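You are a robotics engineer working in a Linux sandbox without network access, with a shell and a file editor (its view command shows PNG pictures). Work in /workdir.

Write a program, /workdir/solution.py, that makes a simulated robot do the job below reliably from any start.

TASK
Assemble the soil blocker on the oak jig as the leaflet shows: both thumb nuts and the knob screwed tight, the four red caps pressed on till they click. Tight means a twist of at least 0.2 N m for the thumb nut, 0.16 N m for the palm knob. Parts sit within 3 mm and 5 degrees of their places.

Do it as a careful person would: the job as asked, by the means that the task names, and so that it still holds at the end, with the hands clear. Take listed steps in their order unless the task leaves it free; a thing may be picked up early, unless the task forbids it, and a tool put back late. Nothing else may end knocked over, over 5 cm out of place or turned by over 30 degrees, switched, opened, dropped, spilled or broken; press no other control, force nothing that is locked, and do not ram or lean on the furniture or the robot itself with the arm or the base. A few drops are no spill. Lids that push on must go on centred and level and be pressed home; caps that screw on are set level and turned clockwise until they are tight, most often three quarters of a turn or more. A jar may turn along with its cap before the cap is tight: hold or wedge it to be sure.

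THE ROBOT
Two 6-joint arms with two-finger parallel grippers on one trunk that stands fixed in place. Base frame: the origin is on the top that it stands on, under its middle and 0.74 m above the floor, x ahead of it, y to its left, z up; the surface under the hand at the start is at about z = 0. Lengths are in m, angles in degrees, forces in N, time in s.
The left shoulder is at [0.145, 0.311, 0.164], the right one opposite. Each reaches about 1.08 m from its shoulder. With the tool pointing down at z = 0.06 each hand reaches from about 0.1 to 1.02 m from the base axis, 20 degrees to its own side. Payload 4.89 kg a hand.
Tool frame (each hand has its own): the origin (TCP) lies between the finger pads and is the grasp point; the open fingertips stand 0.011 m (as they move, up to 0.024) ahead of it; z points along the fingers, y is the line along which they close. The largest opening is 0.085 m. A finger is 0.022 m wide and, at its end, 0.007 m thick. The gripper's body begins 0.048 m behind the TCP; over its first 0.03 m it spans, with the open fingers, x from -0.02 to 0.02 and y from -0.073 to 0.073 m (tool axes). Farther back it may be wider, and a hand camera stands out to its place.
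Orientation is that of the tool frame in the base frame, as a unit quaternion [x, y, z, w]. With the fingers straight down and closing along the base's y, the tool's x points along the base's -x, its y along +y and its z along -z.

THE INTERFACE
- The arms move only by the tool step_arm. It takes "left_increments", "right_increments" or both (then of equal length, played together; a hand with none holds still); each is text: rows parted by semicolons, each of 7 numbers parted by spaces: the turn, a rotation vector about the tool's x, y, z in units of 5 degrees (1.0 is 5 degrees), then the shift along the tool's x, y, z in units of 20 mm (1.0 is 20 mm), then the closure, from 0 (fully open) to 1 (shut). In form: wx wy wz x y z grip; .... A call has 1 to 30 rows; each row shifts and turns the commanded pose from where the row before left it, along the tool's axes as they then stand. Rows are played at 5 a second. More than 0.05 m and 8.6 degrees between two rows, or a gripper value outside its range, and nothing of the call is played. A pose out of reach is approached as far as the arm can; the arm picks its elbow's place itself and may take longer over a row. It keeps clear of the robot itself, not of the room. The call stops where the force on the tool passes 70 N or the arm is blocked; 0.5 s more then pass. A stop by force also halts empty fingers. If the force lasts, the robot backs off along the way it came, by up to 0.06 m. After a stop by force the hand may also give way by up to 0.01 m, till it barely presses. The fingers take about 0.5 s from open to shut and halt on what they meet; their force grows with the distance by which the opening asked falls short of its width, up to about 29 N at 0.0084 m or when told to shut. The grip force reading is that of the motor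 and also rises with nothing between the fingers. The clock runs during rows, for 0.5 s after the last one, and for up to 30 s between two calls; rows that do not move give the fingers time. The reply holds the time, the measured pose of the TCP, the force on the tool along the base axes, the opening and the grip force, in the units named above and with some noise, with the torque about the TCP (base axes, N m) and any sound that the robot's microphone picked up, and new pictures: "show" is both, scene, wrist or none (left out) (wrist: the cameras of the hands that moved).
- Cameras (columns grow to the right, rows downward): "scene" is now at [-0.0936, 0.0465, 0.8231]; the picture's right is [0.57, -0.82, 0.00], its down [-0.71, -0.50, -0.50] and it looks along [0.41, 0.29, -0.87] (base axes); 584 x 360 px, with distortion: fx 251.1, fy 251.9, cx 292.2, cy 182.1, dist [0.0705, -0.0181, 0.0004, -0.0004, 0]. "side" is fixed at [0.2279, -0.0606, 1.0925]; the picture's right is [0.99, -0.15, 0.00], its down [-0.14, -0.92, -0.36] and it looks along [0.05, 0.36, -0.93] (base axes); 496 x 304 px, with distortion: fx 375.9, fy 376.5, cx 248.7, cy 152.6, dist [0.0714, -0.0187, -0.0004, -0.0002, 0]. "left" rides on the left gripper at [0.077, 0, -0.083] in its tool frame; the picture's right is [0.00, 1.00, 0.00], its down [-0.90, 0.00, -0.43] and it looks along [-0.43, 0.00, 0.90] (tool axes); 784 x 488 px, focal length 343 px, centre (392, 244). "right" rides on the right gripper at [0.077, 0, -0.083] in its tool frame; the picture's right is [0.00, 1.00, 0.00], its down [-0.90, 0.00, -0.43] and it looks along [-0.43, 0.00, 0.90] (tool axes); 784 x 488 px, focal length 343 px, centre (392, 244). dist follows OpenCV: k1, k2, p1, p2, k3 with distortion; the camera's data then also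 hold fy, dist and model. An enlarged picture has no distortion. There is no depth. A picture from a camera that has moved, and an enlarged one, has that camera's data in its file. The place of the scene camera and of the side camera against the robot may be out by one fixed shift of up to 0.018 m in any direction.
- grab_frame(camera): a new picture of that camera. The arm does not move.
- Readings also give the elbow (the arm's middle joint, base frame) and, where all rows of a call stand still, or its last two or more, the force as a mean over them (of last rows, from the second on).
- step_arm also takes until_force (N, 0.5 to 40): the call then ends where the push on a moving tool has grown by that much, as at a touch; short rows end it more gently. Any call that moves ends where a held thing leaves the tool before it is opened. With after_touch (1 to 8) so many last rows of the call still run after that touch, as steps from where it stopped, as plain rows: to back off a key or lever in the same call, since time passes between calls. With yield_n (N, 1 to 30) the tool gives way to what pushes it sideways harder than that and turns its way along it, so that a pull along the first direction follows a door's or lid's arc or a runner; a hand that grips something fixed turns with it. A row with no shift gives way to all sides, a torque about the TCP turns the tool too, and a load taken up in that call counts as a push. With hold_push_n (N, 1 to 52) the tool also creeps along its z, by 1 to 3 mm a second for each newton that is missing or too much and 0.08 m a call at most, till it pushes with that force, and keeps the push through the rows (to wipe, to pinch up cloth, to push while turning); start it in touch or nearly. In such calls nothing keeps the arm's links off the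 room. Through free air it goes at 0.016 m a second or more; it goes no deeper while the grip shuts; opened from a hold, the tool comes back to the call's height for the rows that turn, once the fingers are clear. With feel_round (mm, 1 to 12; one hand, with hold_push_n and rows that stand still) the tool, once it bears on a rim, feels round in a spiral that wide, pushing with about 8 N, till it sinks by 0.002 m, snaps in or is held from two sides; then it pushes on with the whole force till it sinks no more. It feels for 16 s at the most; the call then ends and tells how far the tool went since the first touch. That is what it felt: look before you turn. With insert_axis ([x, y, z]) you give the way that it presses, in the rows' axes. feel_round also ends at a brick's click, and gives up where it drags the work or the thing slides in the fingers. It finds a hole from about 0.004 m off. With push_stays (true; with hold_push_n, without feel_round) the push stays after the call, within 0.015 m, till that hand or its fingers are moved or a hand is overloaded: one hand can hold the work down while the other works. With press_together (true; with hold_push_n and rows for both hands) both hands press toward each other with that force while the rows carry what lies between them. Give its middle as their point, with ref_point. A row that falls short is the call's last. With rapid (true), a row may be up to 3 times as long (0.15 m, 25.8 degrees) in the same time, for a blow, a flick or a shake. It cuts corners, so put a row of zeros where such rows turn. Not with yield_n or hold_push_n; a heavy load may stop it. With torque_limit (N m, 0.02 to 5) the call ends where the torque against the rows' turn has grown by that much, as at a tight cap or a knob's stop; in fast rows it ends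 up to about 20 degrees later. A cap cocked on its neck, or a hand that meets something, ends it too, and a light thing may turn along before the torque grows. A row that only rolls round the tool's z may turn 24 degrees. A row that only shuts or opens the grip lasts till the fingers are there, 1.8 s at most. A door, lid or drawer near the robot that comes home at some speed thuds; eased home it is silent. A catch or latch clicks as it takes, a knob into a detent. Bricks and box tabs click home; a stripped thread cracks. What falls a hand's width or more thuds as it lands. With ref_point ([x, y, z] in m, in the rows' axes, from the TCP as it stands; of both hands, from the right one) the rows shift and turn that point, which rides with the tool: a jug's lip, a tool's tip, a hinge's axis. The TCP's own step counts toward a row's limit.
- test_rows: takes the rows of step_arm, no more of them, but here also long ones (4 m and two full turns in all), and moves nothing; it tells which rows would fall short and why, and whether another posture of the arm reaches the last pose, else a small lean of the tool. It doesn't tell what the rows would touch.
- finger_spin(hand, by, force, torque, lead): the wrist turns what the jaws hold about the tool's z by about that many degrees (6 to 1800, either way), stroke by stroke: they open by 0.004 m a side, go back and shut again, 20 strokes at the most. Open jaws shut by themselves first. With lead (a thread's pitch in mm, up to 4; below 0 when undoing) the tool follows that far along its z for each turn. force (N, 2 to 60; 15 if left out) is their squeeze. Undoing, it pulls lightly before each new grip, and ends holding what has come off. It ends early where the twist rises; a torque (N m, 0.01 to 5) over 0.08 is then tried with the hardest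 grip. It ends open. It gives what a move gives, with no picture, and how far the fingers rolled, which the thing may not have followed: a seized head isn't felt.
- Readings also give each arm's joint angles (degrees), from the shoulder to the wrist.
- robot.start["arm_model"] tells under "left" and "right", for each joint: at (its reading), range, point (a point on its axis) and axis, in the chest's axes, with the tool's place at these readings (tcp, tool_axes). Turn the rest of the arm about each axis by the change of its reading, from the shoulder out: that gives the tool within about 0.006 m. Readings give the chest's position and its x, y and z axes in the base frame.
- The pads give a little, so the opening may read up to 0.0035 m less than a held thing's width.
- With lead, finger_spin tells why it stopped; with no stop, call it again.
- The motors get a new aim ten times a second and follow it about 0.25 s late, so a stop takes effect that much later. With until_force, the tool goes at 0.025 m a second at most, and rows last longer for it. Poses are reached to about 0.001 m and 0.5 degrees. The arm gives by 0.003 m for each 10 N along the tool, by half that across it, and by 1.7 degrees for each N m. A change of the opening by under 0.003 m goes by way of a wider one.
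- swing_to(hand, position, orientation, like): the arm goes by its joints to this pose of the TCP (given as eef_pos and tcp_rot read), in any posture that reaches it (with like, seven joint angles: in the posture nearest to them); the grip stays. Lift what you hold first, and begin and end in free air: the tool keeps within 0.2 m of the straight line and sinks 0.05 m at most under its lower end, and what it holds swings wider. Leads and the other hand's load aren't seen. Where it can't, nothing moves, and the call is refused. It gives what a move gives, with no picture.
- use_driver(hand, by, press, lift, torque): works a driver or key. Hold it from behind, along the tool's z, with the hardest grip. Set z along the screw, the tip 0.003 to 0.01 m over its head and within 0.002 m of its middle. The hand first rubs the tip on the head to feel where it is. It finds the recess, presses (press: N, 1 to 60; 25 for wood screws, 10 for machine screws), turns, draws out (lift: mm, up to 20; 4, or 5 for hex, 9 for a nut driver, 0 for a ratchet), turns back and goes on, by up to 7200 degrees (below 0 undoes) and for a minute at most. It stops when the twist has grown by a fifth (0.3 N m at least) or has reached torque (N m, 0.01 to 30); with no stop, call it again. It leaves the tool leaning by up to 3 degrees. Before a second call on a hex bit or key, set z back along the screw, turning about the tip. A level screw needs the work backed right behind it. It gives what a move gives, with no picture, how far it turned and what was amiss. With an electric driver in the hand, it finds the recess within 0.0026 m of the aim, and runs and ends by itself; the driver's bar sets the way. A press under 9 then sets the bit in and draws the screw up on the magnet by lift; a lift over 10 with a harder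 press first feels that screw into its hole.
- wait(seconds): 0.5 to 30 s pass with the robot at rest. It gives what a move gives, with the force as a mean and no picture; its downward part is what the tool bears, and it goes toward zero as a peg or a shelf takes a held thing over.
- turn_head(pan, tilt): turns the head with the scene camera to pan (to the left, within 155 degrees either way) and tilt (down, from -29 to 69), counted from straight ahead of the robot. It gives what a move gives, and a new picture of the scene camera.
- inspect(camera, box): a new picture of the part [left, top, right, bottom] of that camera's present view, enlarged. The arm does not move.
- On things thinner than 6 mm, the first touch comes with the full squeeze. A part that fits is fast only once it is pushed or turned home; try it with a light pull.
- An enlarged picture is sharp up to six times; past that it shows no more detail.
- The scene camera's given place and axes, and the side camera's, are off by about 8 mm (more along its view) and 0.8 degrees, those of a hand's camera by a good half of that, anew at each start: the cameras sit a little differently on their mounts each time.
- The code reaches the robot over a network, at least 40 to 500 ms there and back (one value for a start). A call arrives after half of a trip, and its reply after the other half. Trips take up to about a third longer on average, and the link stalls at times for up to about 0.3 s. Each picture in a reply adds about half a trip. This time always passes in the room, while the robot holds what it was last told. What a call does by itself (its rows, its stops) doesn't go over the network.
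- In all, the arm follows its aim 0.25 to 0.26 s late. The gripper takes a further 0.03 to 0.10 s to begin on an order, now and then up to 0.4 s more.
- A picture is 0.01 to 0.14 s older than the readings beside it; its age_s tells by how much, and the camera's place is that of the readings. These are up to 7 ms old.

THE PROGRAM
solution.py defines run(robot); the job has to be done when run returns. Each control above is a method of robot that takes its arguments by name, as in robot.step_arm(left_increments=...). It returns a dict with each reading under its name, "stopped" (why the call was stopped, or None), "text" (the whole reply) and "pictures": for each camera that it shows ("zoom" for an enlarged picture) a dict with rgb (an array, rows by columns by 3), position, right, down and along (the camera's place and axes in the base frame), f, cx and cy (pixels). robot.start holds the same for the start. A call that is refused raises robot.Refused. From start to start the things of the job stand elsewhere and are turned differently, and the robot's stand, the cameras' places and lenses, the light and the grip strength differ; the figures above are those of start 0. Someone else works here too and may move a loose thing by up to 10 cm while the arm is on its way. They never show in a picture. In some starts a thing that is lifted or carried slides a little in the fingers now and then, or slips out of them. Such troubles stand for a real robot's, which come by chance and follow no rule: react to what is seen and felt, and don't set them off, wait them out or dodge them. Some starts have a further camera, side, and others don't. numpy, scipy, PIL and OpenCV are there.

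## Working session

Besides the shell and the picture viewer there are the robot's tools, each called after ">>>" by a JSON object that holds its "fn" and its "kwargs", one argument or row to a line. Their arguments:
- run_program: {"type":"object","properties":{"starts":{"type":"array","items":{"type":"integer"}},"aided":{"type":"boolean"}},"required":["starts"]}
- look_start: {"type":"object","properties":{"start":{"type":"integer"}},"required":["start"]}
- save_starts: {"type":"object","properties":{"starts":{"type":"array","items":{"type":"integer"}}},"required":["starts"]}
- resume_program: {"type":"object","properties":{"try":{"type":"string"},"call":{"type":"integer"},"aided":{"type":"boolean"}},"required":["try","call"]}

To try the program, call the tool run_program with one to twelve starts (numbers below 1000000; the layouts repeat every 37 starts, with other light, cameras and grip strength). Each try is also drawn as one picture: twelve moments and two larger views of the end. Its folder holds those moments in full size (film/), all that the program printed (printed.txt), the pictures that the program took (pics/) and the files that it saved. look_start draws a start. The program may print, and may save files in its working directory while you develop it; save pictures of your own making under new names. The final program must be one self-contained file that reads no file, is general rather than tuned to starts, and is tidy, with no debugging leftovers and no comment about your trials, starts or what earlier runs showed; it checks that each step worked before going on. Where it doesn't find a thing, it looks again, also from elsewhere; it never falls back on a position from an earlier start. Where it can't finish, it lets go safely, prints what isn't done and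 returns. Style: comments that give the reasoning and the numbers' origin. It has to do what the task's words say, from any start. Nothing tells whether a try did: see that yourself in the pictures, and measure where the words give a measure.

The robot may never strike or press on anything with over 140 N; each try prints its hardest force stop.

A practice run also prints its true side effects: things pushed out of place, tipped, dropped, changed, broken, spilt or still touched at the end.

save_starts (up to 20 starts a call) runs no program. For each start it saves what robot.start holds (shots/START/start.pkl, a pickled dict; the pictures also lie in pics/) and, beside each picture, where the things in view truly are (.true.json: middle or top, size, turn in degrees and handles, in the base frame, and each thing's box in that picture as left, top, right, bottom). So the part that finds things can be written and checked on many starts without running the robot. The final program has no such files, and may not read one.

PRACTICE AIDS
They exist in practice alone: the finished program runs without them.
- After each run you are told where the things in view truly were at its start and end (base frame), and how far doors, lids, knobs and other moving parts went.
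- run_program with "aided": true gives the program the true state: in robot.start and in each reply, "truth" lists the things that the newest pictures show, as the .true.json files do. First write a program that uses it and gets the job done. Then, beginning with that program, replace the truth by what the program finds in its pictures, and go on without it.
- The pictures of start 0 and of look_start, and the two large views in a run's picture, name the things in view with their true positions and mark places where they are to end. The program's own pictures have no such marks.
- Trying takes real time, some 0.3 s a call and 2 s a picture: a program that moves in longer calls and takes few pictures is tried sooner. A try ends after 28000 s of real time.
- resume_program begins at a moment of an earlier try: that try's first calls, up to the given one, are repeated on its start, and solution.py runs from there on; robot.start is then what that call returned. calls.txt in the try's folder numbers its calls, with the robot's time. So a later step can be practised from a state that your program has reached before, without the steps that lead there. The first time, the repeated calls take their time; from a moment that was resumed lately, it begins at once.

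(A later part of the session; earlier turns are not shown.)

```bash
cd /workdir; python3 - <<'E'
import pickle,numpy as np,glob
log=pickle.load(open(sorted(glob.glob('runs/*'))[-1]+'/log.pkl','rb'))
c=np.array([0.26,0.45,0.2]); S=np.array([-1,1,-1])
for i,(ax,sg,p,q,j) in enumerate(log):
    if ax<6: c[ax-3]+=sg*0.0002*S[ax-3]
    if ax<6 and i%32>23 or i>112: continue
    print(ax,((c-[0.26,0.45,0.2])*1000).round(1),((np.array(p)-[0.26,0.45,0.2])*1000).round(1),(np.array(q)[[0,2,3]]*1000).astype(int))
P=np.array([l[2] for l in log[96:]]); print((P.mean(0)-c)*1000,P.std(0)*1000)
E
```

```text
3 [-0.2  0.   0. ] [ 1.4 -0.3  1.2] [0 0 0]
3 [-0.4  0.   0. ] [-0.1  0.1  1.2] [0 0 0]
3 [-0.6  0.   0. ] [-0.1  0.2  1.2] [0 0 0]
3 [-0.8  0.   0. ] [-0.1  0.2  1.2] [0 0 0]
3 [-1.  0.  0.] [-0.2 -0.1  0.1] [0 0 0]
3 [-1.2  0.   0. ] [-0.2 -0.1  0.2] [0 0 0]
3 [-1.4  0.   0. ] [-1.4  0.4  0.1] [0 0 0]
3 [-1.6  0.   0. ] [-1.4  0.4  0.1] [0 0 0]
3 [-1.8  0.   0. ] [-1.4  0.4  0.2] [0 0 0]
3 [-2.  0.  0.] [-1.4  0.4  0.2] [0 0 0]
3 [-2.2  0.   0. ] [-2.4  0.3  0.7] [0 0 0]
3 [-2.4  0.   0. ] [-2.4  0.3  0.5] [0 0 0]
3 [-2.6  0.   0. ] [-3.2  0.   0.5] [0 0 0]
3 [-2.8  0.   0. ] [-3.2  0.   0.5] [0 0 0]
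3 [-3.  0.  0.] [-3.2  0.   0.5] [0 0 0]
3 [-3.2  0.   0. ] [-3.2  0.   0.5] [0 0 0]
3 [-3.  0.  0.] [-3.2  0.   0.5] [0 0 0]
3 [-2.8  0.   0. ] [-3.2  0.   0.5] [0 0 0]
3 [-2.6  0.   0. ] [-3.2  0.   0.5] [0 0 0]
3 [-2.4  0.   0. ] [-3.2  0.   0.5] [0 0 0]
3 [-2.2  0.   0. ] [-3.2  0.   0.5] [0 0 0]
3 [-2.  0.  0.] [-2.3  0.5  0.8] [0 0 0]
3 [-1.8  0.   0. ] [-2.3  0.5  0.8] [0 0 0]
3 [-1.6  0.   0. ] [-1.9 -0.3  0.6] [0 0 0]
4 [0.  0.2 0. ] [ 0.3  0.1 -0.2] [0 0 0]
4 [0.  0.4 0. ] [ 0.3  0.1 -0.2] [0 0 0]
4 [0.  0.6 0. ] [-0.4  1.1  0.8] [0 0 0]
4 [0.  0.8 0. ] [-0.4  1.   0.8] [0 0 0]
4 [0. 1. 0.] [-0.4  0.9 -0.2] [0 0 0]
4 [0.  1.2 0. ] [-0.4  0.9 -0.2] [0 0 0]
4 [0.  1.4 0. ] [-0.4  0.9 -0.2] [0 0 0]
4 [0.  1.6 0. ] [-0.4  0.9 -0.2] [0 0 0]
4 [0.  1.8 0. ] [-1.   1.9 -0.2] [0 0 0]
4 [0. 2. 0.] [-1.   1.8 -0.2] [0 0 0]
4 [0.  2.2 0. ] [-1.   1.8 -0.2] [0 0 0]
4 [0.  2.4 0. ] [ 0.   2.2 -0.2] [0 0 0]
4 [0.  2.6 0. ] [-0.8  3.  -0.4] [0 0 0]
4 [0.  2.8 0. ] [-0.8  3.   0.6] [0 0 0]
4 [0. 3. 0.] [-0.8  3.   0.5] [0 0 0]
4 [0.  3.2 0. ] [-0.8  3.   0.5] [0 0 0]
4 [0. 3. 0.] [-0.8  3.   0.5] [0 0 0]
4 [0.  2.8 0. ] [-0.8  3.   0.5] [0 0 0]
4 [0.  2.6 0. ] [-0.1  2.3  0.5] [0 0 0]
4 [0.  2.4 0. ] [-0.1  2.3  0.5] [0 0 0]
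4 [0.  2.2 0. ] [-0.1  2.3  0.5] [0 0 0]
4 [0. 2. 0.] [-0.1  2.3  0.5] [0 0 0]
4 [0.  1.8 0. ] [-0.1  2.3  0.5] [0 0 0]
4 [0.  1.6 0. ] [0.3 1.6 0.1] [0 0 0]
5 [ 0.   0.  -0.2] [-1.   0.  -0.6] [0 0 0]
5 [ 0.   0.  -0.4] [-1.   0.  -0.6] [0 0 0]
5 [ 0.   0.  -0.6] [-1.   0.  -0.6] [0 0 0]
5 [ 0.   0.  -0.8] [-0.1 -0.2 -0.7] [0 0 0]
5 [ 0.  0. -1.] [-0.1 -0.2 -0.7] [0 0 0]
5 [ 0.   0.  -1.2] [-0.1 -0.2 -0.7] [0 0 0]
5 [ 0.   0.  -1.4] [-0.1 -0.2 -0.7] [0 0 0]
5 [ 0.   0.  -1.6] [ 0.2 -0.3 -1.6] [0 0 0]
5 [ 0.   0.  -1.8] [ 0.1 -0.3 -1.4] [0 0 0]
5 [ 0.  0. -2.] [ 0.1 -0.3 -1.4] [0 0 0]
5 [ 0.   0.  -2.2] [ 0.1 -0.3 -1.4] [0 0 0]
5 [ 0.   0.  -2.4] [ 0.  -0.2 -2.5] [0 0 0]
5 [ 0.   0.  -2.6] [-0.1 -0.2 -2.4] [0 0 0]
5 [ 0.   0.  -2.8] [-0.1 -0.2 -2.4] [0 0 0]
5 [ 0.  0. -3.] [-0.1 -0.2 -2.4] [0 0 0]
5 [ 0.   0.  -3.2] [-0.1 -0.2 -2.4] [0 0 0]
5 [ 0.  0. -3.] [ 0.2 -0.3 -3. ] [0 0 0]
5 [ 0.   0.  -2.8] [ 0.2 -0.3 -3. ] [0 0 0]
5 [ 0.   0.  -2.6] [ 0.2 -0.3 -3. ] [0 0 0]
5 [ 0.   0.  -2.4] [ 0.  -0.5 -2. ] [0 0 0]
5 [ 0.   0.  -2.2] [ 0.1 -0.4 -2. ] [0 0 0]
5 [ 0.  0. -2.] [ 0.1 -0.4 -2. ] [0 0 0]
5 [ 0.   0.  -1.8] [ 0.1 -0.4 -2. ] [0 0 0]
5 [ 0.   0.  -1.6] [ 0.1 -0.4 -2. ] [0 0 0]
6 [0. 0. 0.] [-0.3 -0.5  0.1] [0 0 0]
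6 [0. 0. 0.] [-0.3  0.1  0.6] [0 0 0]
6 [0. 0. 0.] [-0.3  0.1  0.2] [0 0 0]
6 [0. 0. 0.] [ 0.  -0.9  0.2] [0 0 0]
6 [0. 0. 0.] [-0.2  0.6  1.3] [0 0 0]
6 [0. 0. 0.] [0.2 0.2 1.3] [0 0 0]
6 [0. 0. 0.] [0.1 0.3 0.1] [0 0 0]
6 [0. 0. 0.] [ 0.1  0.1 -0.9] [0 0 0]
6 [0. 0. 0.] [-0.4  0.1  0.1] [0 0 0]
6 [0. 0. 0.] [-0.3  0.2  0.5] [0 0 0]
6 [0. 0. 0.] [ 0.4  0.1 -0.1] [0 0 0]
6 [0. 0. 0.] [ 0.4  0.3 -0.3] [0 0 0]
6 [0. 0. 0.] [-0.1 -0.3 -0.3] [0 0 0]
6 [0. 0. 0.] [ 0.7 -0.4  1.4] [0 0 0]
6 [0. 0. 0.] [-0.2 -0.9  0.9] [0 0 0]
6 [0. 0. 0.] [-0.6 -1.   0.3] [0 0 0]
6 [0. 0. 0.] [ 0.  -0.4  0.1] [0 0 0]
[-0.2475 -0.2125  0.2775] [0.44101446 0.48640904 0.58757446]
```

```bash
cd /workdir; cat > lib1.py <<'E'
import numpy as np, cv2, json, pickle
from scipy.spatial.transform import Rotation as Rot
def down(yaw, pitch=0.0):
    return Rot.from_euler('z', yaw, degrees=True) * Rot.from_quat([0,1,0,0]) * Rot.from_euler('y', pitch, degrees=True)
class Cam:
    def __init__(s,pic,x=np.zeros(6)):
        R=np.array([pic['right'],pic['down'],pic['along']]).T
        U,_,V=np.linalg.svd(R); R=U@V
        s.p=np.array(pic['position'])+R@x[3:6]; s.R=R@Rot.from_rotvec(x[:3]).as_matrix()
        s.f=pic['f']; s.c=np.array([pic['cx'],pic['cy']])-0.5; s.rgb=pic['rgb']
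    def proj(s,P):
        d=(np.asarray(P,float)-s.p)@s.R
        return s.c+s.f*d[...,:2]/d[...,2:]
    def ray(s,uv):
        n=(np.asarray(uv,float)-s.c)/s.f
        d=np.concatenate([n,np.ones(n.shape[:-1]+(1,))],-1)@s.R.T
        return d/np.linalg.norm(d,axis=-1,keepdims=True)
    def at(s,uv,z):
        d=s.ray(uv); return s.p+d*(z-s.p[2])/d[...,2:]
    def plane(s,o,ex,ey,w,h,res):
        u=(np.arange(int(w/res))+.5)*res-w/2; v=h/2-(np.arange(int(h/res))+.5)*res
        P=np.array(o)+u[None,:,None]*np.array(ex)+v[:,None,None]*np.array(ey)
        q=s.proj(P).astype(np.float32)
        return cv2.remap(s.rgb,q[...,0],q[...,1],cv2.INTER_CUBIC)
class Arm:
    def __init__(s, robot, side):
        s.robot, s.side = robot, side
        s.take(robot.start); s.sync(); s.grip = 0.0 if s.w>0.08 else 1.0
    def sync(s): s.cp,s.cR=s.p.copy(),s.R
    def take(s, r):
        s.r = r
        s.p = np.array(r[s.side+'_eef_pos']); s.R = Rot.from_quat(r[s.side+'_tcp_rot'])
        s.f = np.array(r[s.side+'_contact_force']); s.w = r[s.side+'_width']
        return r
    def go(s, p=None, R=None, step=0.04, turn=8.0, grip=None, n=None, still=0, quiet=False, **kw):
        R = s.cR if R is None else R
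        p = s.cp if p is None else np.array(p, float)
        rv = (s.cR.inv()*R).as_rotvec()
        n = n or max(1, int(np.ceil(max(np.linalg.norm(p-s.cp)/step, np.degrees(np.linalg.norm(rv))/turn))))
        rows=[]; Rk = s.cR
        if grip is not None: s.grip=grip
        for k in range(n):
            rows.append(list(np.degrees(rv)/n/5)+list(Rk.inv().apply((p-s.cp)/n)/0.02)+[s.grip])
            Rk = Rk*Rot.from_rotvec(rv/n)
        rows+=[[0]*6+[s.grip]]*still
        s.cp,s.cR=p,R
        for i in range(0,len(rows),30):
            t = '; '.join(' '.join('%.5f'%v for v in r) for r in rows[i:i+30])
            r=s.take(s.robot.step_arm(**{s.side+'_increments':t}, **kw))
            if r['stopped']: s.sync(); break
        if np.linalg.norm(s.p-s.cp)>0.01: s.sync()
        if not quiet: print(s.side[0],'go',np.round(p,4),'err',np.round((s.p-p)*1000,1),np.round(np.degrees((R.inv()*s.R).as_rotvec()),1),'f',s.f,'m',r[s.side+'_moment'],'w',s.w,r[s.side+'_grasp_force'],r['stopped'] or '', r.get('sound',''))
        return r
    def aim(s,T,yaw,pitch,dist,up=12):
        """camera at dist from T, T seen `up` degrees above the optical axis"""
        R=down(yaw,pitch); a=np.radians(25.5-up)
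        return np.array(T)-R.apply(np.array([-np.sin(a),0,np.cos(a)])*dist+[0.077,0,-0.083]),R
    def shot(s):
        return s.robot.grab_frame(camera=s.side)['pictures'][s.side]
    def zoom(s,pic,T,width,x=np.zeros(6)):
        c=Cam(pic,x); uv=c.proj(T); w=max(131,min(784,c.f*width/((np.array(T)-c.p)@c.R[:,2]))); h=w*488/784
        u=np.clip(uv[0],w/2,784-w/2); v=np.clip(uv[1],h/2,488-h/2)
        return s.robot.inspect(camera=s.side,box=[int(u-w/2),int(v-h/2),int(u+w/2),int(v+h/2)])['pictures']['zoom']
X0=np.r_[np.radians([0.439,-0.115,-0.269]),np.array([3.89,-0.57,3.19])/1000]
E
cat lib1.py > solution.py; cat >> solution.py <<'E'
def run(robot):
    L=Arm(robot,'left'); R=Arm(robot,'right')
    R.go([0.3,-0.25,0.35],down(0,0))
    D={}
    def view(name,T,yaw,pitch,dist,Ts=None,w=0.1,up=12):
        p,Rr=L.aim(T,yaw,pitch,dist,up)
        if p[2]<0.2 or L.p[2]<0.2:
            L.go([L.p[0],L.p[1],max(L.p[2],0.22)],quiet=True); L.go([p[0],p[1],max(p[2],0.22)],Rr,quiet=True)
        L.go(p,Rr,still=3)
        pic=L.shot(); D[name]=pic
        for i,t in enumerate(Ts or [T]): D[name+str(i)]=L.zoom(pic,t,w,X0)
    J=[0.24,0.485,0.06]
    view('jigtop',J,0,13.5,0.22,[[0.24,y,0.06] for y in (0.38,0.45,0.52,0.59)])
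    view('jigside',[0.24,0.485,0.04],179,-30,0.25,[[0.24,y,0.04] for y in (0.38,0.45,0.52,0.59)],0.12)
    view('bars',[0.385,0.465,0.024],0,13.5,0.21,[[0.38,y,0.024] for y in (0.37,0.44,0.5,0.57)],0.14)
    view('mouldtop',[0.494,0.533,0.09],0,13.5,0.21,[[0.494,y,0.09] for y in (0.43,0.5,0.57,0.64)])
    view('mouldside',[0.494,0.533,0.07],0,-30,0.25,[[0.494,y,0.07] for y in (0.43,0.533,0.64)]+[[0.414,0.468,0.03]],0.15)
    view('rod',[0.529,0.319,0.13],0,-45,0.2,[[0.529,0.319,0.135],[0.529,0.319,0.03]],0.07,up=-5)
    view('spring',[0.318,0.135,0.04],-90,-40,0.22,[[0.328,0.198,0.04],[0.271,0.207,0.016],[0.159,0.224,0.015]],0.1,up=5)
    view('small',[0.19,0.16,0.02],0,13.5,0.19,[[0.205,0.152,0.023],[0.159,0.224,0.022],[0.149,0.16,0.022],[0.16,0.06,0.04]],0.06)
    pickle.dump(D,open('D.pkl','wb'))
E
```

```text
(no output)
```

>>> {"fn": "run_program", "kwargs": {
  "starts": [0],
  "aided": true
}}

```text
start 0: the program ran to its end; ended at 63 s after 60 calls; force stops 0; side effects: none; picture: runs/007_start0/film.png
truly, at the start (base frame, m): four-cell mould middle [0.494, 0.533, 0.053], turned -89.0 degrees; guide bar middle [0.354, 0.464, 0.019], turned -85.0 degrees; press bar middle [0.414, 0.468, 0.025], turned -85.0 degrees; ejector middle [0.529, 0.319, 0.077], turned -100.0 degrees; spring middle [0.328, 0.198, 0.041], turned 81.0 degrees; ejector middle [0.608, 0.305, 0.077], turned -100.0 degrees; spring middle [0.318, 0.135, 0.041], turned 81.0 degrees; ejector middle [0.515, 0.24, 0.077], turned -100.0 degrees; spring middle [0.384, 0.189, 0.041], turned 81.0 degrees; ejector middle [0.594, 0.226, 0.077], turned -100.0 degrees; spring middle [0.374, 0.126, 0.041], turned 81.0 degrees; push cap middle [0.215, 0.216, 0.016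], turned 81.0 degrees; push cap middle [0.205, 0.152, 0.016], turned 81.0 degrees; push cap middle [0.271, 0.207, 0.016], turned 81.0 degrees; push cap middle [0.261, 0.143, 0.016], turned 81.0 degrees; thumb nut middle [0.159, 0.224, 0.015], turned 81.0 degrees
truly, at the end (base frame, m): four-cell mould middle [0.494, 0.533, 0.053], turned -89.0 degrees; guide bar middle [0.354, 0.464, 0.019], turned -85.0 degrees; press bar middle [0.414, 0.468, 0.025], turned -85.0 degrees; ejector middle [0.529, 0.319, 0.077], turned -100.0 degrees; spring middle [0.328, 0.198, 0.041], turned 81.0 degrees; ejector middle [0.608, 0.305, 0.077], turned -100.0 degrees; spring middle [0.318, 0.135, 0.041], turned 81.0 degrees; ejector middle [0.515, 0.24, 0.077], turned -100.0 degrees; spring middle [0.384, 0.189, 0.041], turned 81.0 degrees; ejector middle [0.594, 0.226, 0.077], turned -100.0 degrees; spring middle [0.374, 0.126, 0.041], turned 81.0 degrees; push cap middle [0.215, 0.216, 0.016], turned 81.0 degrees; push cap middle [0.205, 0.152, 0.016], turned 81.0 degrees; push cap middle [0.271, 0.207, 0.016], turned 81.0 degrees; push cap middle [0.261, 0.143, 0.016], turned 81.0 degrees; thumb nut middle [0.159, 0.224, 0.015], turned 81.0 degrees
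r go [ 0.3  -0.25  0.35] err [-1.4 -0.3 -0.2] [-0.3 -0.1  0. ] f [ 0.1 -0.2 -0.1] m [0.02, 0.03, -0.01] w 0.0854 0.1  
l go [0.2955 0.485  0.1813] err [-1.1 -0.1  0.1] [0.1 0.1 0.1] f [-0.1  0.5  0.4] m [-0.04, -0.01, -0.01] w 0.085 0.0  
l go [0.3039 0.4839 0.188 ] err [0.8 0.9 0.3] [ 0.2 -0.2 -0.1] f [ 0.6 -0.5 -0.1] m [-0.03, -0.01, 0.01] w 0.085 0.0  
l go [0.4405 0.465  0.1353] err [ 1.5  0.7 -1.8] [-0.  -0.1  0.1] f [ 0.   0.  -0.5] m [0.01, 0.01, -0.04] w 0.085 0.0  
l go [0.5495 0.533  0.2013] err [-0.9  0.7  1.5] [-0.  -0.1  0.1] f [ 0.8  1.5 -0.7] m [0.02, 0.0, 0.02] w 0.085 0.1  
l go [0.4301 0.533  0.218 ] err [ 1.2 -1.4 -0.1] [ 0.1 -0.   0.2] f [-0.3  0.9 -0.6] m [-0.02, -0.01, -0.04] w 0.085 0.0  
l go [0.4485 0.319  0.1758] err [ 0.4 -0.1  0.7] [ 0.1  0.2 -0.1] f [0.4 0.5 0. ] m [-0.01, 0.02, -0.01] w 0.085 0.0  
l go [0.318  0.2141 0.1342] err [0.6 0.9 1.3] [-0.2 -0.   0.1] f [ 0.5 -1.3  0.2] m [-0.01, -0.01, 0.0] w 0.085 0.0  
l go [0.2455 0.16   0.1113] err [-0.9  1.4  0.7] [-0.1  0.2 -0. ] f [-0.4 -0.4 -0.8] m [0.0, -0.03, 0.0] w 0.085 0.0
```

```bash
cd /workdir; cat > t2.py <<'E'
from lib1 import *
D=pickle.load(open('runs/007_start0/D.pkl','rb'))
def M(names,out,cols,w=520):
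    ims=[cv2.resize(D[n]['rgb'][::-1,::-1,::-1],(w,w*488//784),interpolation=cv2.INTER_AREA) for n in names]
    while len(ims)%cols: ims.append(ims[0]*0)
    cv2.imwrite(out,np.vstack([np.hstack(ims[i:i+cols]) for i in range(0,len(ims),cols)]))
M(['jigtop','jigside','jigside0','bars0','mouldtop0','mouldside2','mouldside3','rod0','rod1','spring0','spring1','spring2','small0','small2','small3'],'v/m1.png',3)
E
python3 t2.py
```

```text
(no output)
```

View /workdir/v/m1.png

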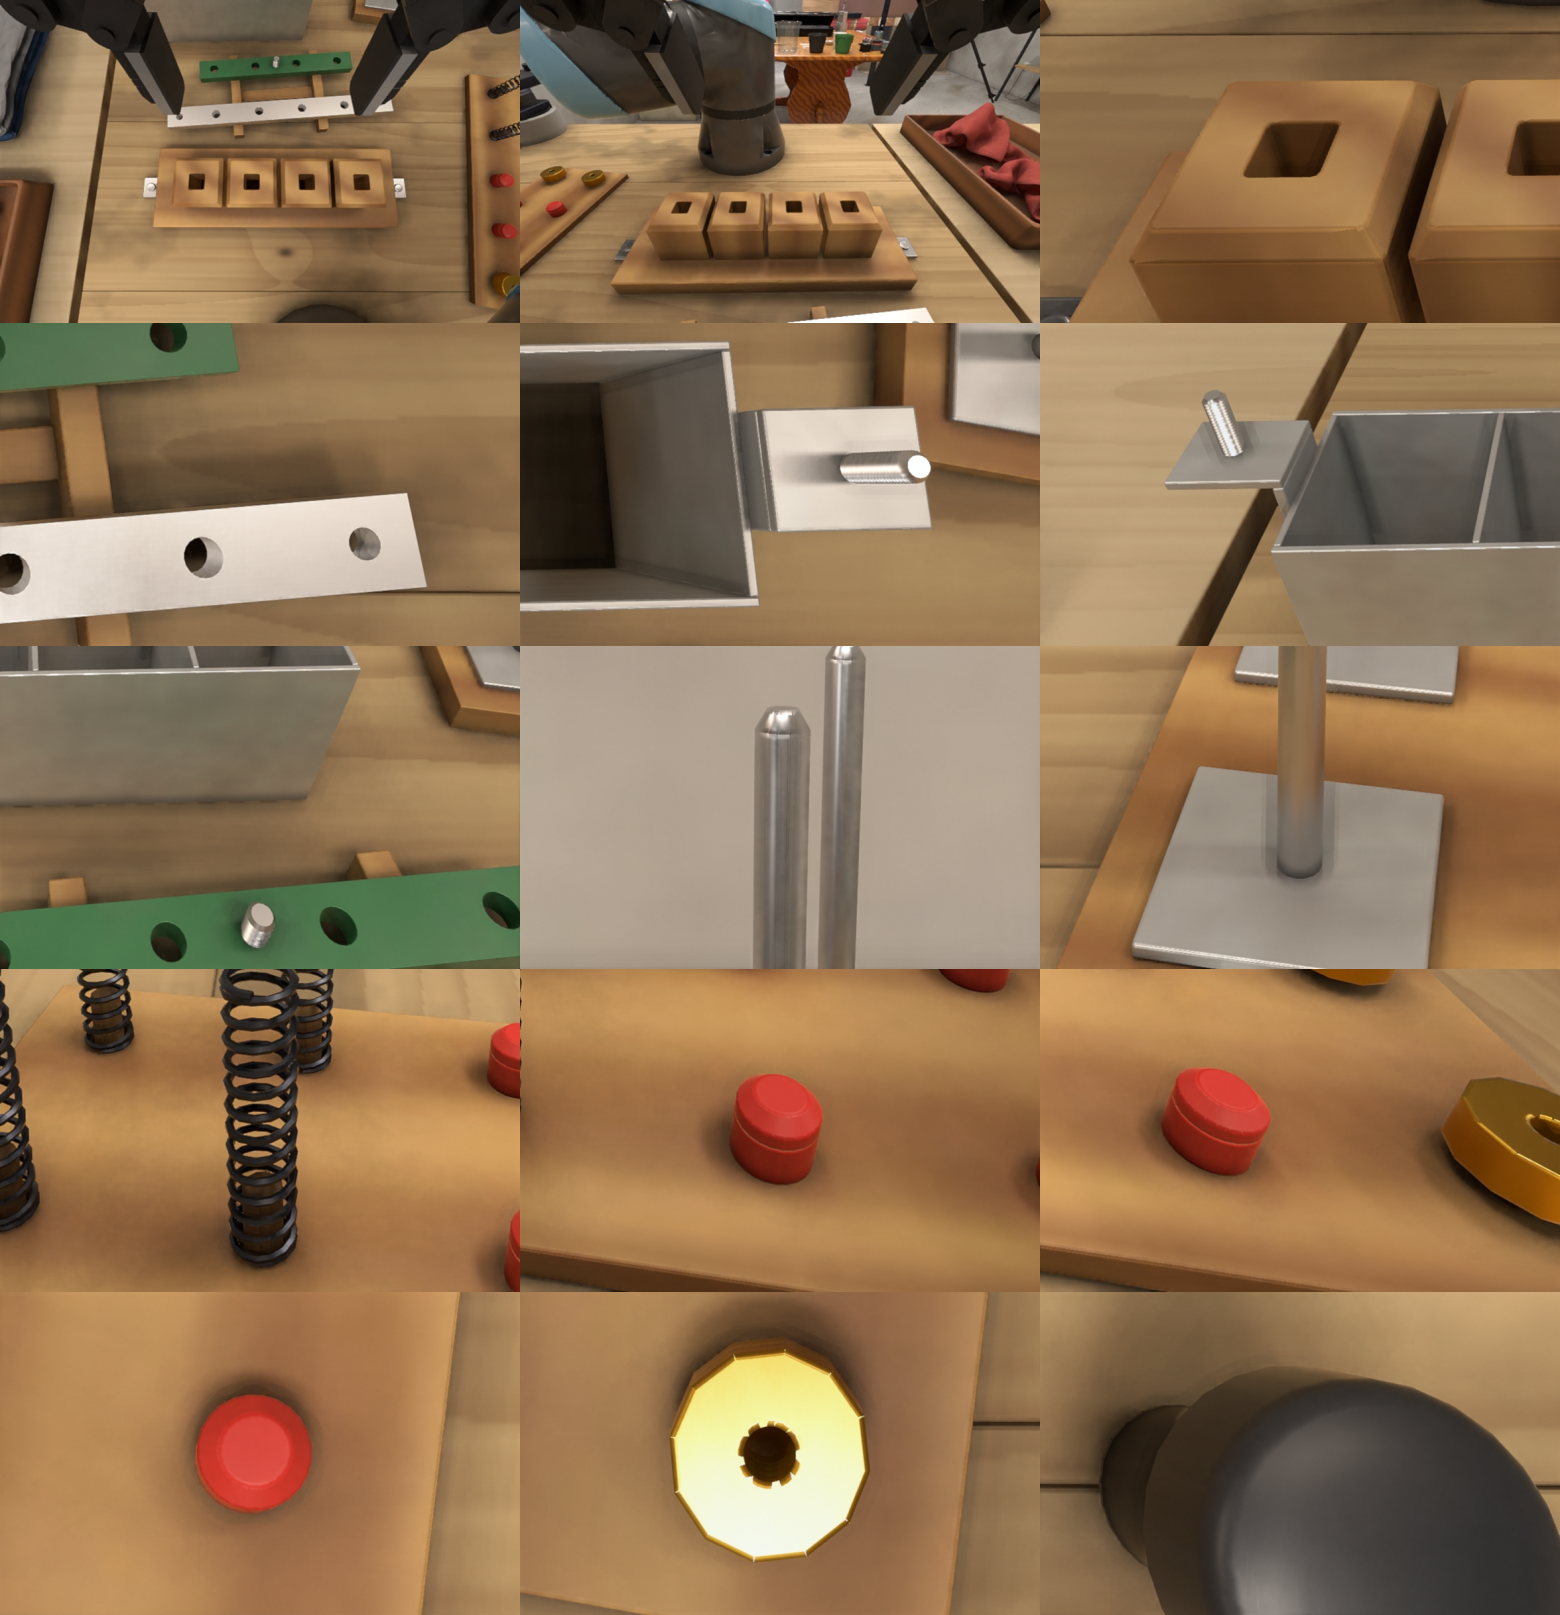

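```bash
cd /workdir; cat > t3.py <<'E'
from lib1 import *
D=pickle.load(open('runs/007_start0/D.pkl','rb'))
C={k:Cam(v,X0) for k,v in D.items()}
D2=pickle.load(open('runs/005_start0/calib.pkl','rb'))
for i,(a,r) in enumerate(D2): C['c%d'%i]=Cam(r['pictures']['left'],X0)
def sweep(a,b,x,y,w,h,zs,res=0.0002):
    best=[]
    for z in zs:
        G=[]
        for c in (C[a],C[b]):
            g=cv2.GaussianBlur(c.plane([x,y,z],[0,1,0],[-1,0,0],w,h,res).astype(np.float32),(0,0),1.5)
            g=np.stack([cv2.Sobel(g,-1,1,0),cv2.Sobel(g,-1,0,1)]); G.append(g/np.linalg.norm(g))
        best.append((G[0]*G[1]).sum())
    k=np.argmax(best); return round(zs[k],4),round(float(best[k]),2)
if __name__=='__main__':
    print(C['jigtop'].at([(520-361)*784/520,(323-182)*784/520],0.06),C['jigtop'].at([(520-197)*784/520,(323-182)*784/520],0.06))
    zs=np.arange(0.0,0.11,0.00025)
    for i,y in enumerate((0.40,0.45,0.50,0.555)):
        print('post',sweep('jigtop','jigside',0.24,y,0.03,0.03,zs), sweep('jigtop%d'%i,'jigside%d'%i,0.24,y,0.03,0.03,zs))
    print('base',sweep('jigtop','jigside',0.275,0.48,0.2,0.012,zs))
    print('rim',sweep('mouldtop','mouldside',0.494,0.533,0.19,0.06,zs))
    print('tab',sweep('mouldtop3','mouldside2',0.496,0.65,0.035,0.04,zs))
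    print('guide',sweep('bars','c0',0.354,0.464,0.25,0.04,zs),'press',sweep('bars','c0',0.414,0.468,0.2,0.035,zs))
    print('plate',sweep('rod1','c1',0.529,0.319,0.06,0.06,zs))
E
python3 t3.py
```

```text
[0.26404003 0.39053631 0.06      ] [0.26355886 0.54791682 0.06      ]
post (np.float64(0.067), 0.55) (np.float64(0.0988), nan)
post (np.float64(0.067), 0.41) (np.float64(0.0985), nan)
post (np.float64(0.0765), 0.42) (np.float64(0.0982), nan)
post (np.float64(0.09), 0.29) (np.float64(0.0988), nan)
base (np.float64(0.0672), 0.91)
rim (np.float64(0.0748), 0.86)
tab (np.float64(0.0845), 0.17)
guide (np.float64(0.0232), 0.88) press (np.float64(0.0228), 0.71)
plate (np.float64(0.0802), nan)/workdir/t3.py:12: RuntimeWarning: invalid value encountered in divide
  g=np.stack([cv2.Sobel(g,-1,1,0),cv2.Sobel(g,-1,0,1)]); G.append(g/np.linalg.norm(g))
```

```bash
cd /workdir; cat > fit1.py <<'E'
from lib1 import *
from scipy.ndimage import gaussian_filter1d
def seg(a,b,step=0.002,trim=0.0008,n=None):
    a=np.array(a,float);b=np.array(b,float);L=np.linalg.norm(b-a);t=(b-a)/L
    s=np.linspace(trim,L-trim,n or max(2,int(round(L/step))))
    return np.c_[a+s[:,None]*t,np.tile(t,(len(s),1))]
def rect(x,y,z,w,h,n=(8,8),trim=0.0015):
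    c=[(x-w/2,y-h/2,z),(x+w/2,y-h/2,z),(x+w/2,y+h/2,z),(x-w/2,y+h/2,z)]
    return np.vstack([seg(c[i],c[(i+1)%4],trim=trim,n=n[i%2]) for i in range(4)])
def circ(x,y,z,r,n=16):
    a=np.arange(n)*2*np.pi/n
    return np.c_[x+r*np.cos(a),y+r*np.sin(a),np.full(n,z),-np.sin(a),np.cos(a),np.zeros(n)]
def place(E,x,y,yaw):
    R=Rot.from_euler('z',yaw).as_matrix(); return np.c_[E[:,:3]@R.T+[x,y,0],E[:,3:]@R.T]
def search(cam,E,rng,ridge=None):
    q=cam.proj(E[:,:3]); t=cam.proj(E[:,:3]+1e-4*E[:,3:])-q; t/=np.linalg.norm(t,axis=1,keepdims=True); n=np.c_[-t[:,1],t[:,0]]
    px=cam.f/np.median((E[:,:3]-cam.p)@cam.R[:,2]); r=max(rng*px,2.0)
    s=np.arange(-np.ceil(r)-4,np.ceil(r)+4.01,0.5); img=cam.rgb.astype(np.float32)
    prof=0
    for k in (-2,0,2):
        g=(q[:,None]+k*t[:,None]+s[None,:,None]*n[:,None]).astype(np.float32)
        prof=prof+cv2.remap(img,g[...,0],g[...,1],cv2.INTER_LINEAR)/3
    if ridge: G=-gaussian_filter1d(prof.mean(2),max(2,ridge*px),axis=1,order=2)*10
    else: G=np.linalg.norm(gaussian_filter1d(prof,2,axis=1,order=1),axis=2)
    W=G*np.exp(-0.5*(s/r)**2)*(abs(s)<=r)
    pk=np.zeros_like(G,bool); pk[:,1:-1]=(G[:,1:-1]>=G[:,:-2])&(G[:,1:-1]>G[:,2:])
    W=W*pk; k=W.argmax(1).clip(1,len(s)-2); i=np.arange(len(k))
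    a,b,c=G[i,k-1],G[i,k],G[i,k+1]; d=s[k]+0.25*(a-c)/np.minimum(a-2*b+c,-1e-9)
    H,Wd=img.shape[:2]
    ok=(W[i,k]>0.7)&(q[:,0]>4)&(q[:,0]<Wd-5)&(q[:,1]>4)&(q[:,1]<H-5)
    return q+d[:,None]*n,n,ok,px
from scipy.optimize import least_squares
def fit(model,x,cams,ranges=(0.003,0.0015,0.0008,0.0005),ridge=None):
    x=np.array(x,float); x0=x.copy()
    for rng in ranges:
        S=[search(c,model(x,c),rng,ridge) for c in cams]
        def res(x): return np.concatenate([((c.proj(model(x,c)[:,:3])-q)*n).sum(1)[ok]/np.sqrt(px)/30 for c,(q,n,ok,px) in zip(cams,S)]+[(x-x0)*5])
        o=least_squares(res,x,loss='cauchy',f_scale=max(0.3,rng*300),x_scale=1e-3); x=o.x
    return x,np.median(abs(o.fun)),len(o.fun)
def overlay(model,x,cams,out,cols=2,w=600):
    ims=[]
    for c in cams:
        im=cv2.resize(c.rgb[...,::-1],None,fx=2,fy=2,interpolation=cv2.INTER_CUBIC)
        for q in c.proj(model(x,c)[:,:3]):
            if abs(q).max()<5000: cv2.circle(im,tuple(np.round((q*2+.5)*8).astype(int)),20,(255,0,255),-1,cv2.LINE_AA,3)
        ims.append(cv2.resize(im,(w,w*488//784),interpolation=cv2.INTER_AREA))
    while len(ims)%cols: ims.append(ims[0]*0)
    cv2.imwrite(out,np.vstack([np.hstack(ims[i:i+cols]) for i in range(0,len(ims),cols)]))
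E
cat > t4.py <<'E'
from fit1 import *
from t3 import C
np.set_printoptions(suppress=True,precision=2,linewidth=160)
def show(n,r): x=r[0]*1000; x[2]=np.degrees(r[0][2]); print(n,x,round(r[1],2),r[2])
def jig(x,c): return place(np.vstack([rect(k*x[4],0,x[3],x[5],x[5],(4,4)) for k in (-1.5,-.5,.5,1.5)]),*x[:3])
cams=[C[k] for k in ['jigtop','jigside','c11']+['jigtop%d'%i for i in range(4)]+['jigside%d'%i for i in range(4)]]
r=fit(jig,[0.264,0.469,np.pi/2,0.067,0.0525,0.015],cams); show('pockets z pitch w',r); J=r[0]
def jig2(x,c): return place(np.vstack([rect(k*x[4],0,x[3],x[5],x[5],(6,6),0.004) for k in (-1.5,-.5,.5,1.5)]),*x[:3])
r=fit(jig2,np.r_[J[:5],0.041],cams,(0.0015,0.001,0.0005)); show('post top',r)
r=fit(jig2,np.r_[J[:3],J[3]-0.004,J[4],0.0485],cams,(0.0015,0.001,0.0005)); show('post shoulder',r)
def base(x,c): return place(rect(0,0,x[3],x[4],x[5],(40,16)),*x[:3])
r=fit(base,np.r_[J[:3],0.016,0.27,0.09],cams,(0.006,0.004,0.002,0.001)); show('base',r); B=r[0]
overlay(lambda x,c:np.vstack([base(B,c),jig(J,c)]),0,[C['jigtop'],C['jigside']],'v/m1.png')
def guide(x,c): return place(np.vstack([rect(0,0,x[3],x[4],x[5],(40,6))]+[circ(k*x[6],0,x[3],x[7]/2) for k in (-1.5,-.5,.5,1.5)]+[circ(k*x[8],0,x[3],x[9]/2) for k in (-1,1)]),*x[:3])
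cams=[C[k] for k in ['bars','c0','c2','c8','c11','jigtop']+['bars%d'%i for i in range(4)]]
show('guide z L W pitch d stud d',fit(guide,[0.354,0.464,np.radians(95),0.024,0.268,0.024,0.0525,0.01,0.12,0.008],cams))
def press(x,c): return place(np.vstack([rect(0,0,x[3],x[4],x[5],(40,6))]+[circ(k*x[6],0,x[3],x[7]/2) for k in (-1.5,-.5,.5,1.5)]),*x[:3])
show('press',fit(press,[0.414,0.468,np.radians(95),0.024,0.19,0.024,0.0525,0.01],cams+[C['mouldside3']]))
def rim(x,c): return place(np.vstack([seg((-2*x[4],s*x[5]/2,x[3]),(2*x[4],s*x[5]/2,x[3]),n=40) for s in (-1,1)]+[seg((k*x[4],-.022,x[3]),(k*x[4],.022,x[3]),n=10) for k in range(-2,3)]),*x[:3])
cams=[C[k] for k in ['mouldtop','mouldside','c0','c2','c3']+['mouldtop%d'%i for i in range(4)]+['mouldside%d'%i for i in range(3)]]
r=fit(rim,[0.494,0.533,np.radians(91),0.075,0.0525,0.0525],cams,ridge=0.0012); show('rim',r); Mo=r[0]
def tab(x,c): return place(np.vstack([rect(s*x[4],0,x[3],x[5],x[6]) for s in (-1,1)]),*x[:3])
r=fit(tab,np.r_[Mo[:3],0.085,0.12,0.028,0.024],cams); show('tab z c L W',r)
def stud(x,c): return place(np.vstack([circ(s*x[4],0,x[3],x[5]/2) for s in (-1,1)]),*x[:3])
r2=fit(stud,np.r_[Mo[:3],0.1045,0.122,0.004],cams[5:],(0.002,0.001,0.0005)); show('stud top',r2)
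overlay(lambda x,c:np.vstack([rim(Mo,c),tab(r[0],c),stud(r2[0],c)]),0,[C['mouldtop0'],C['mouldside2']],'v/m2.png')
def plate(x,c): return place(rect(0,0,x[3],x[4],x[4]),*x[:3])
show('plate',fit(plate,[0.529,0.319,np.radians(-100),0.02,0.047],[C[k] for k in ['rod1','c0','c1','c2','c10','mouldtop','mouldside']],(0.005,0.003,0.002,0.001)))
cv2.imwrite('v/m1.png',np.vstack([cv2.imread('v/m1.png'),cv2.imread('v/m2.png')]))
E
python3 t4.py
```

```text
pockets z pitch w [263.05 469.46  90.    67.08  51.12  14.79] 0.0 366
post top [262.94 469.48  90.    67.23  51.08  39.89] 0.0 523
post shoulder [263.05 469.55  90.    63.21  50.81  47.1 ] 0.0 524
base [263.08 469.23  90.    16.66 271.98  89.95] 0.0 391
guide z L W pitch d stud d [354.45 463.05  94.91  24.27 268.22  24.34  51.3    9.85 120.04   7.63] 0.0 1300
press [414.26 467.92  94.95  24.06 190.04  24.13  51.33  10.06] 0.0 1159
rim [494.02 532.53  91.04  74.7   51.29  52.15] 0.0 885
tab z c L W [494.   532.47  91.06  85.07 118.89  29.95  23.81] 0.0 387
stud top [494.15 532.48  91.05 104.05 121.15   4.02] 0.0 57
plate [ 528.3   318.25 -100.     18.18   46.94] 0.0 218
```

View /workdir/v/m1.png

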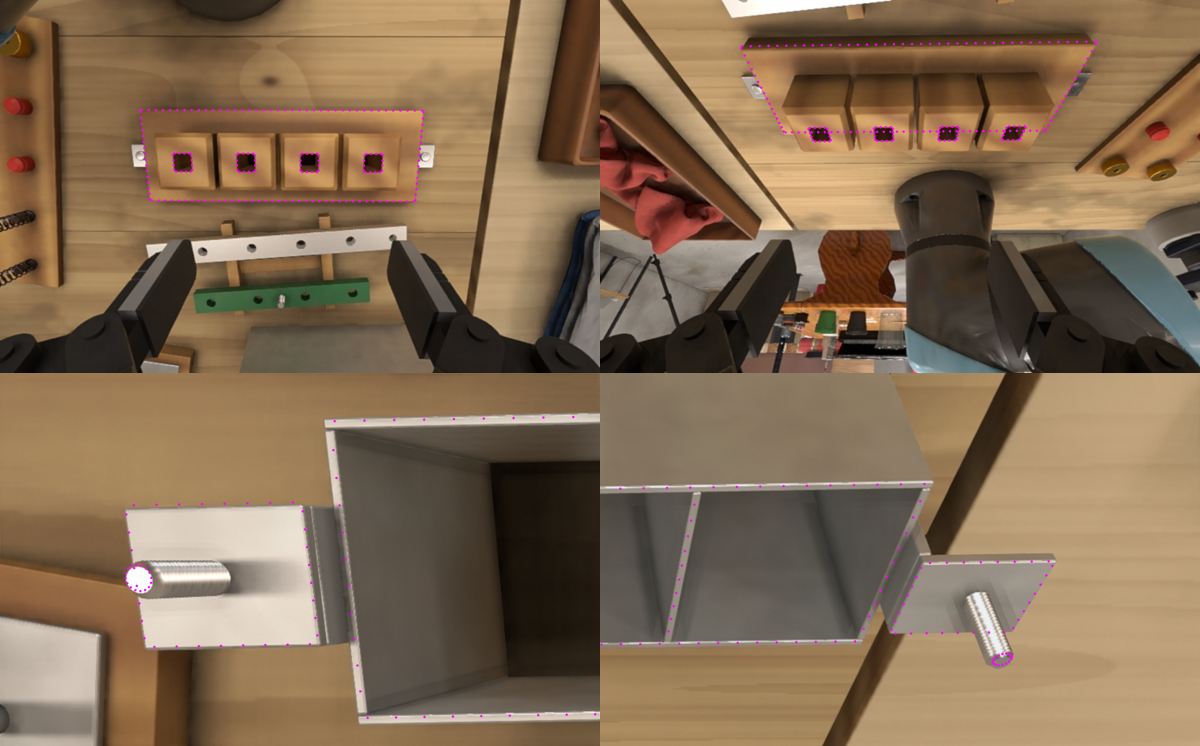

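```bash
cd /workdir; cat > exp_common.py <<'E'
B=np.array([0,-0.0005,0.0011])
PITCH=0.05125
J=np.array([0.2630,0.4694])
class A2(Arm):
    def take(s,r):
        super().take(r); s.p=s.p+B; return r
    def exact(s,p,tol=0.00035,tries=6):
        p=np.array(p,float); s.go(p,quiet=True,still=1)
        for k in range(tries):
            e=(p-s.p)*[1,1,0]
            if np.linalg.norm(e)<tol: break
            s.go(s.cp+e*0.7,quiet=True)
        print('exact',k,np.round((s.p-p)*1000,1))
    def dz(s,z,**kw): return s.go([s.cp[0],s.cp[1],z],**kw)
    def hand(s,w): return s.go(grip=max(0,min(1,1-w/0.085)),n=1)
    def truth(s,*names):
        r=s.robot.grab_frame(camera='left'); D.append(r['pictures']['left'])
        for t in r['truth']:
            if t['name'] in names: print('   ',t['name'],t['centre'],t['yaw'],t['tilt'],t['foot_top_z'])
D=[]
E
cat lib1.py exp_common.py > solution.py; cat >> solution.py <<'E'
def run(robot):
    L=A2(robot,'left'); R=Arm(robot,'right')
    R.go([0.3,-0.25,0.35],down(0,0))
    M=[0.4940,0.5325]
    L.go([*M,0.25],down(91)); L.exact([*M,0.14]); L.truth()
    L.dz(0.062,step=0.02); L.truth(); L.hand(0); L.truth('four-cell mould')
    L.dz(0.16,step=0.02); L.truth('four-cell mould')
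    L.go([*J,0.16],down(90),step=0.025); L.exact([*J,0.14]); L.truth('four-cell mould')
    L.dz(0.07,step=0.005,until_force=6); print(L.r['text']); L.truth('four-cell mould')
    L.hand(0.085); L.dz(0.25); L.truth('four-cell mould')
    c=np.array([0.5615,0.2722]); Rz=Rot.from_euler('z',-10,degrees=True)
    for k,(a,b) in enumerate([(-1,1),(-1,-1),(1,1),(1,-1)]):
        E=np.array([0.5283,0.31825])+Rz.apply([0.04*(a+1),0.04*(b-1),0])[:2]
        L.go([*E,0.25],down(-10),grip=0.6); L.exact([*E,0.18]); L.truth()
        L.dz(0.142,step=0.02); L.hand(0); L.truth()
        L.dz(0.27,step=0.02); L.truth('ejector')
        T=J+[0,(1.5-k)*PITCH]
        L.go([*T,0.33 if k else 0.27],down(0),step=0.025); L.exact([*T,0.24]); L.truth()
        L.dz(0.185,step=0.005,until_force=4); L.truth()
        L.hand(0.03); L.dz(0.27); L.truth('ejector')
    pickle.dump(D,open('D.pkl','wb'))
E
```

```text
(no output)
```

>>> {"fn": "run_program", "kwargs": {
  "starts": [0],
  "aided": true
}}

```text
start 0: the program ran to its end; ended at 147 s after 122 calls; force stops 0; side effects: none; picture: runs/008_start0/film.png
truly, at the start (base frame, m): four-cell mould middle [0.494, 0.533, 0.053], turned -89.0 degrees; guide bar middle [0.354, 0.464, 0.019], turned -85.0 degrees; press bar middle [0.414, 0.468, 0.025], turned -85.0 degrees; ejector middle [0.529, 0.319, 0.077], turned -100.0 degrees; spring middle [0.328, 0.198, 0.041], turned 81.0 degrees; ejector middle [0.608, 0.305, 0.077], turned -100.0 degrees; spring middle [0.318, 0.135, 0.041], turned 81.0 degrees; ejector middle [0.515, 0.24, 0.077], turned -100.0 degrees; spring middle [0.384, 0.189, 0.041], turned 81.0 degrees; ejector middle [0.594, 0.226, 0.077], turned -100.0 degrees; spring middle [0.374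, 0.126, 0.041], turned 81.0 degrees; push cap middle [0.215, 0.216, 0.016], turned 81.0 degrees; push cap middle [0.205, 0.152, 0.016], turned 81.0 degrees; push cap middle [0.271, 0.207, 0.016], turned 81.0 degrees; push cap middle [0.261, 0.143, 0.016], turned 81.0 degrees; thumb nut middle [0.159, 0.224, 0.015], turned 81.0 degrees
truly, at the end (base frame, m): four-cell mould middle [0.269, 0.472, 0.119], turned -75.0 degrees; guide bar middle [0.354, 0.464, 0.019], turned -86.0 degrees; press bar middle [0.414, 0.468, 0.025], turned -85.0 degrees; ejector middle [0.39, 0.581, 0.02], turned -83.0 degrees; spring middle [0.328, 0.198, 0.041], turned 81.0 degrees; ejector middle [0.343, 0.462, 0.033], turned -135.0 degrees; spring middle [0.318, 0.135, 0.041], turned 81.0 degrees; ejector middle [0.251, 0.535, 0.154], turned -76.0 degrees; spring middle [0.384, 0.189, 0.041], turned 81.0 degrees; ejector middle [0.334, 0.394, 0.092], turned -126.0 degrees; spring middle [0.374, 0.126, 0.041], turned 81.0 degrees; push cap middle [0.215, 0.216, 0.016], turned 81.0 degrees; push cap middle [0.205, 0.152, 0.016], turned 81.0 degrees; push cap middle [0.271, 0.207, 0.016], turned 81.0 degrees; push cap middle [0.261, 0.143, 0.016], turned 81.0 degrees; thumb nut middle [0.159, 0.224, 0.015], turned 81.0 degrees
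.33  ] err [0.  0.  2.5] [-0.1  0.   0.1] f [ 0.5 -0.4 -1.4] m [0.01, 0.02, -0.03] w 0.008 29.2  
exact 3 [0.3 0.  6.8]
l go [0.2627 0.442  0.185 ] err [ 0.1  0.8 53.3] [-0.1  0.   0.2] f [-0.5  0.3 -0.9] m [-0.04, 0.02, 0.03] w 0.008 28.4 stopped in row 4 (left hand): the force on the tool changed by as much as was asked; the commanded pose now lies on the row's line, as far along as the tool got 
l go [0.2628 0.4428 0.2383] err [-0.3 -1.4  0.6] [0. 0. 0.] f [ 0.2 -0.5 -0.6] m [-0.01, 0.01, 0.0] w 0.0298 0.0  
l go [0.2628 0.4428 0.27  ] err [ 0.1 -1.4  0.7] [-0.1  0.   0. ] f [-0.4 -0.6  0.4] m [-0.01, -0.01, -0.01] w 0.0298 0.1  
    ejector [0.389, 0.581, 0.02] -83.0 104 [-0.025, 0.065]
    ejector [0.263, 0.444, 0.204] -89.0 0 [0.133, 0.275]
    ejector [0.264, 0.495, 0.204] -90.0 0 [0.133, 0.275]
    ejector [0.594, 0.226, 0.077] -100.0 0 [0.006, 0.148]
l go [0.5932 0.2256 0.25  ] err [-1.7 -1.4  0.7] [ 0.2 -0.  -0.2] f [ 0.2  0.  -0.4] m [0.0, 0.0, 0.0] w 0.0339 0.1  
exact 4 [ 0.1 -0.3  0.6]
l go [0.5929 0.2271 0.142 ] err [-0.3 -2.1 -0.1] [ 0.1  0.1 -0.2] f [ 0.2  0.2 -0.7] m [0.01, 0.0, -0.01] w 0.0339 0.1  
l go [0.5929 0.2271 0.142 ] err [-0.3 -1.9  1. ] [ 0.2 -0.  -0.1] f [ 0.8 -0.7  1.9] m [-0.02, 0.0, 0.01] w 0.008 28.9  
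l go [0.5929 0.2271 0.27  ] err [ 1.  -0.6  0.4] [ 0.2  0.1 -0.1] f [ 0.  -0.2 -1.2] m [0.0, 0.02, 0.01] w 0.008 28.9  
    ejector [0.389, 0.581, 0.02] -83.0 104 [-0.025, 0.065]
    ejector [0.263, 0.444, 0.204] -89.0 0 [0.133, 0.275]
    ejector [0.264, 0.495, 0.204] -90.0 0 [0.133, 0.275]
    ejector [0.595, 0.226, 0.205] -100.0 0 [0.133, 0.276]
l go [0.263  0.3925 0.33  ] err [ 0.1 -2.6  1.2] [ 0.   0.  -0.2] f [-0.4 -0.7 -0.8] m [0.03, 0.03, 0.02] w 0.008 28.4  
exact 3 [-0.1  0.3  6.1]
l go [0.262  0.3948 0.185 ] err [ 1.6 -1.1 56.2] [ 0.1 -0.2 -0.2] f [-0.5 -1.  -0.4] m [0.01, -0.02, 0.0] w 0.0073 28.9 stopped in row 3 (left hand): the force on the tool changed by as much as was asked; the commanded pose now lies on the row's line, as far along as the tool got 
l go [0.2636 0.3937 0.2412] err [-0.7 -0.4  0.5] [0. 0. 0.] f [-0.5  0.5 -0.2] m [0.0, -0.02, 0.0] w 0.0301 0.0  
l go [0.2636 0.3937 0.27  ] err [-1.9  0.9  0.5] [0. 0. 0.] f [-0.8 -0.7 -0.2] m [0.01, 0.03, -0.02] w 0.0301 0.1  
    ejector [0.39, 0.581, 0.02] -83.0 104 [-0.025, 0.065]
    ejector [0.343, 0.462, 0.033] -135.0 98 [-0.005, 0.071]
    ejector [0.251, 0.535, 0.154] -76.0 62 [0.1, 0.208]
    ejector [0.334, 0.394, 0.092] -126.0 161 [0.017, 0.167]
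```

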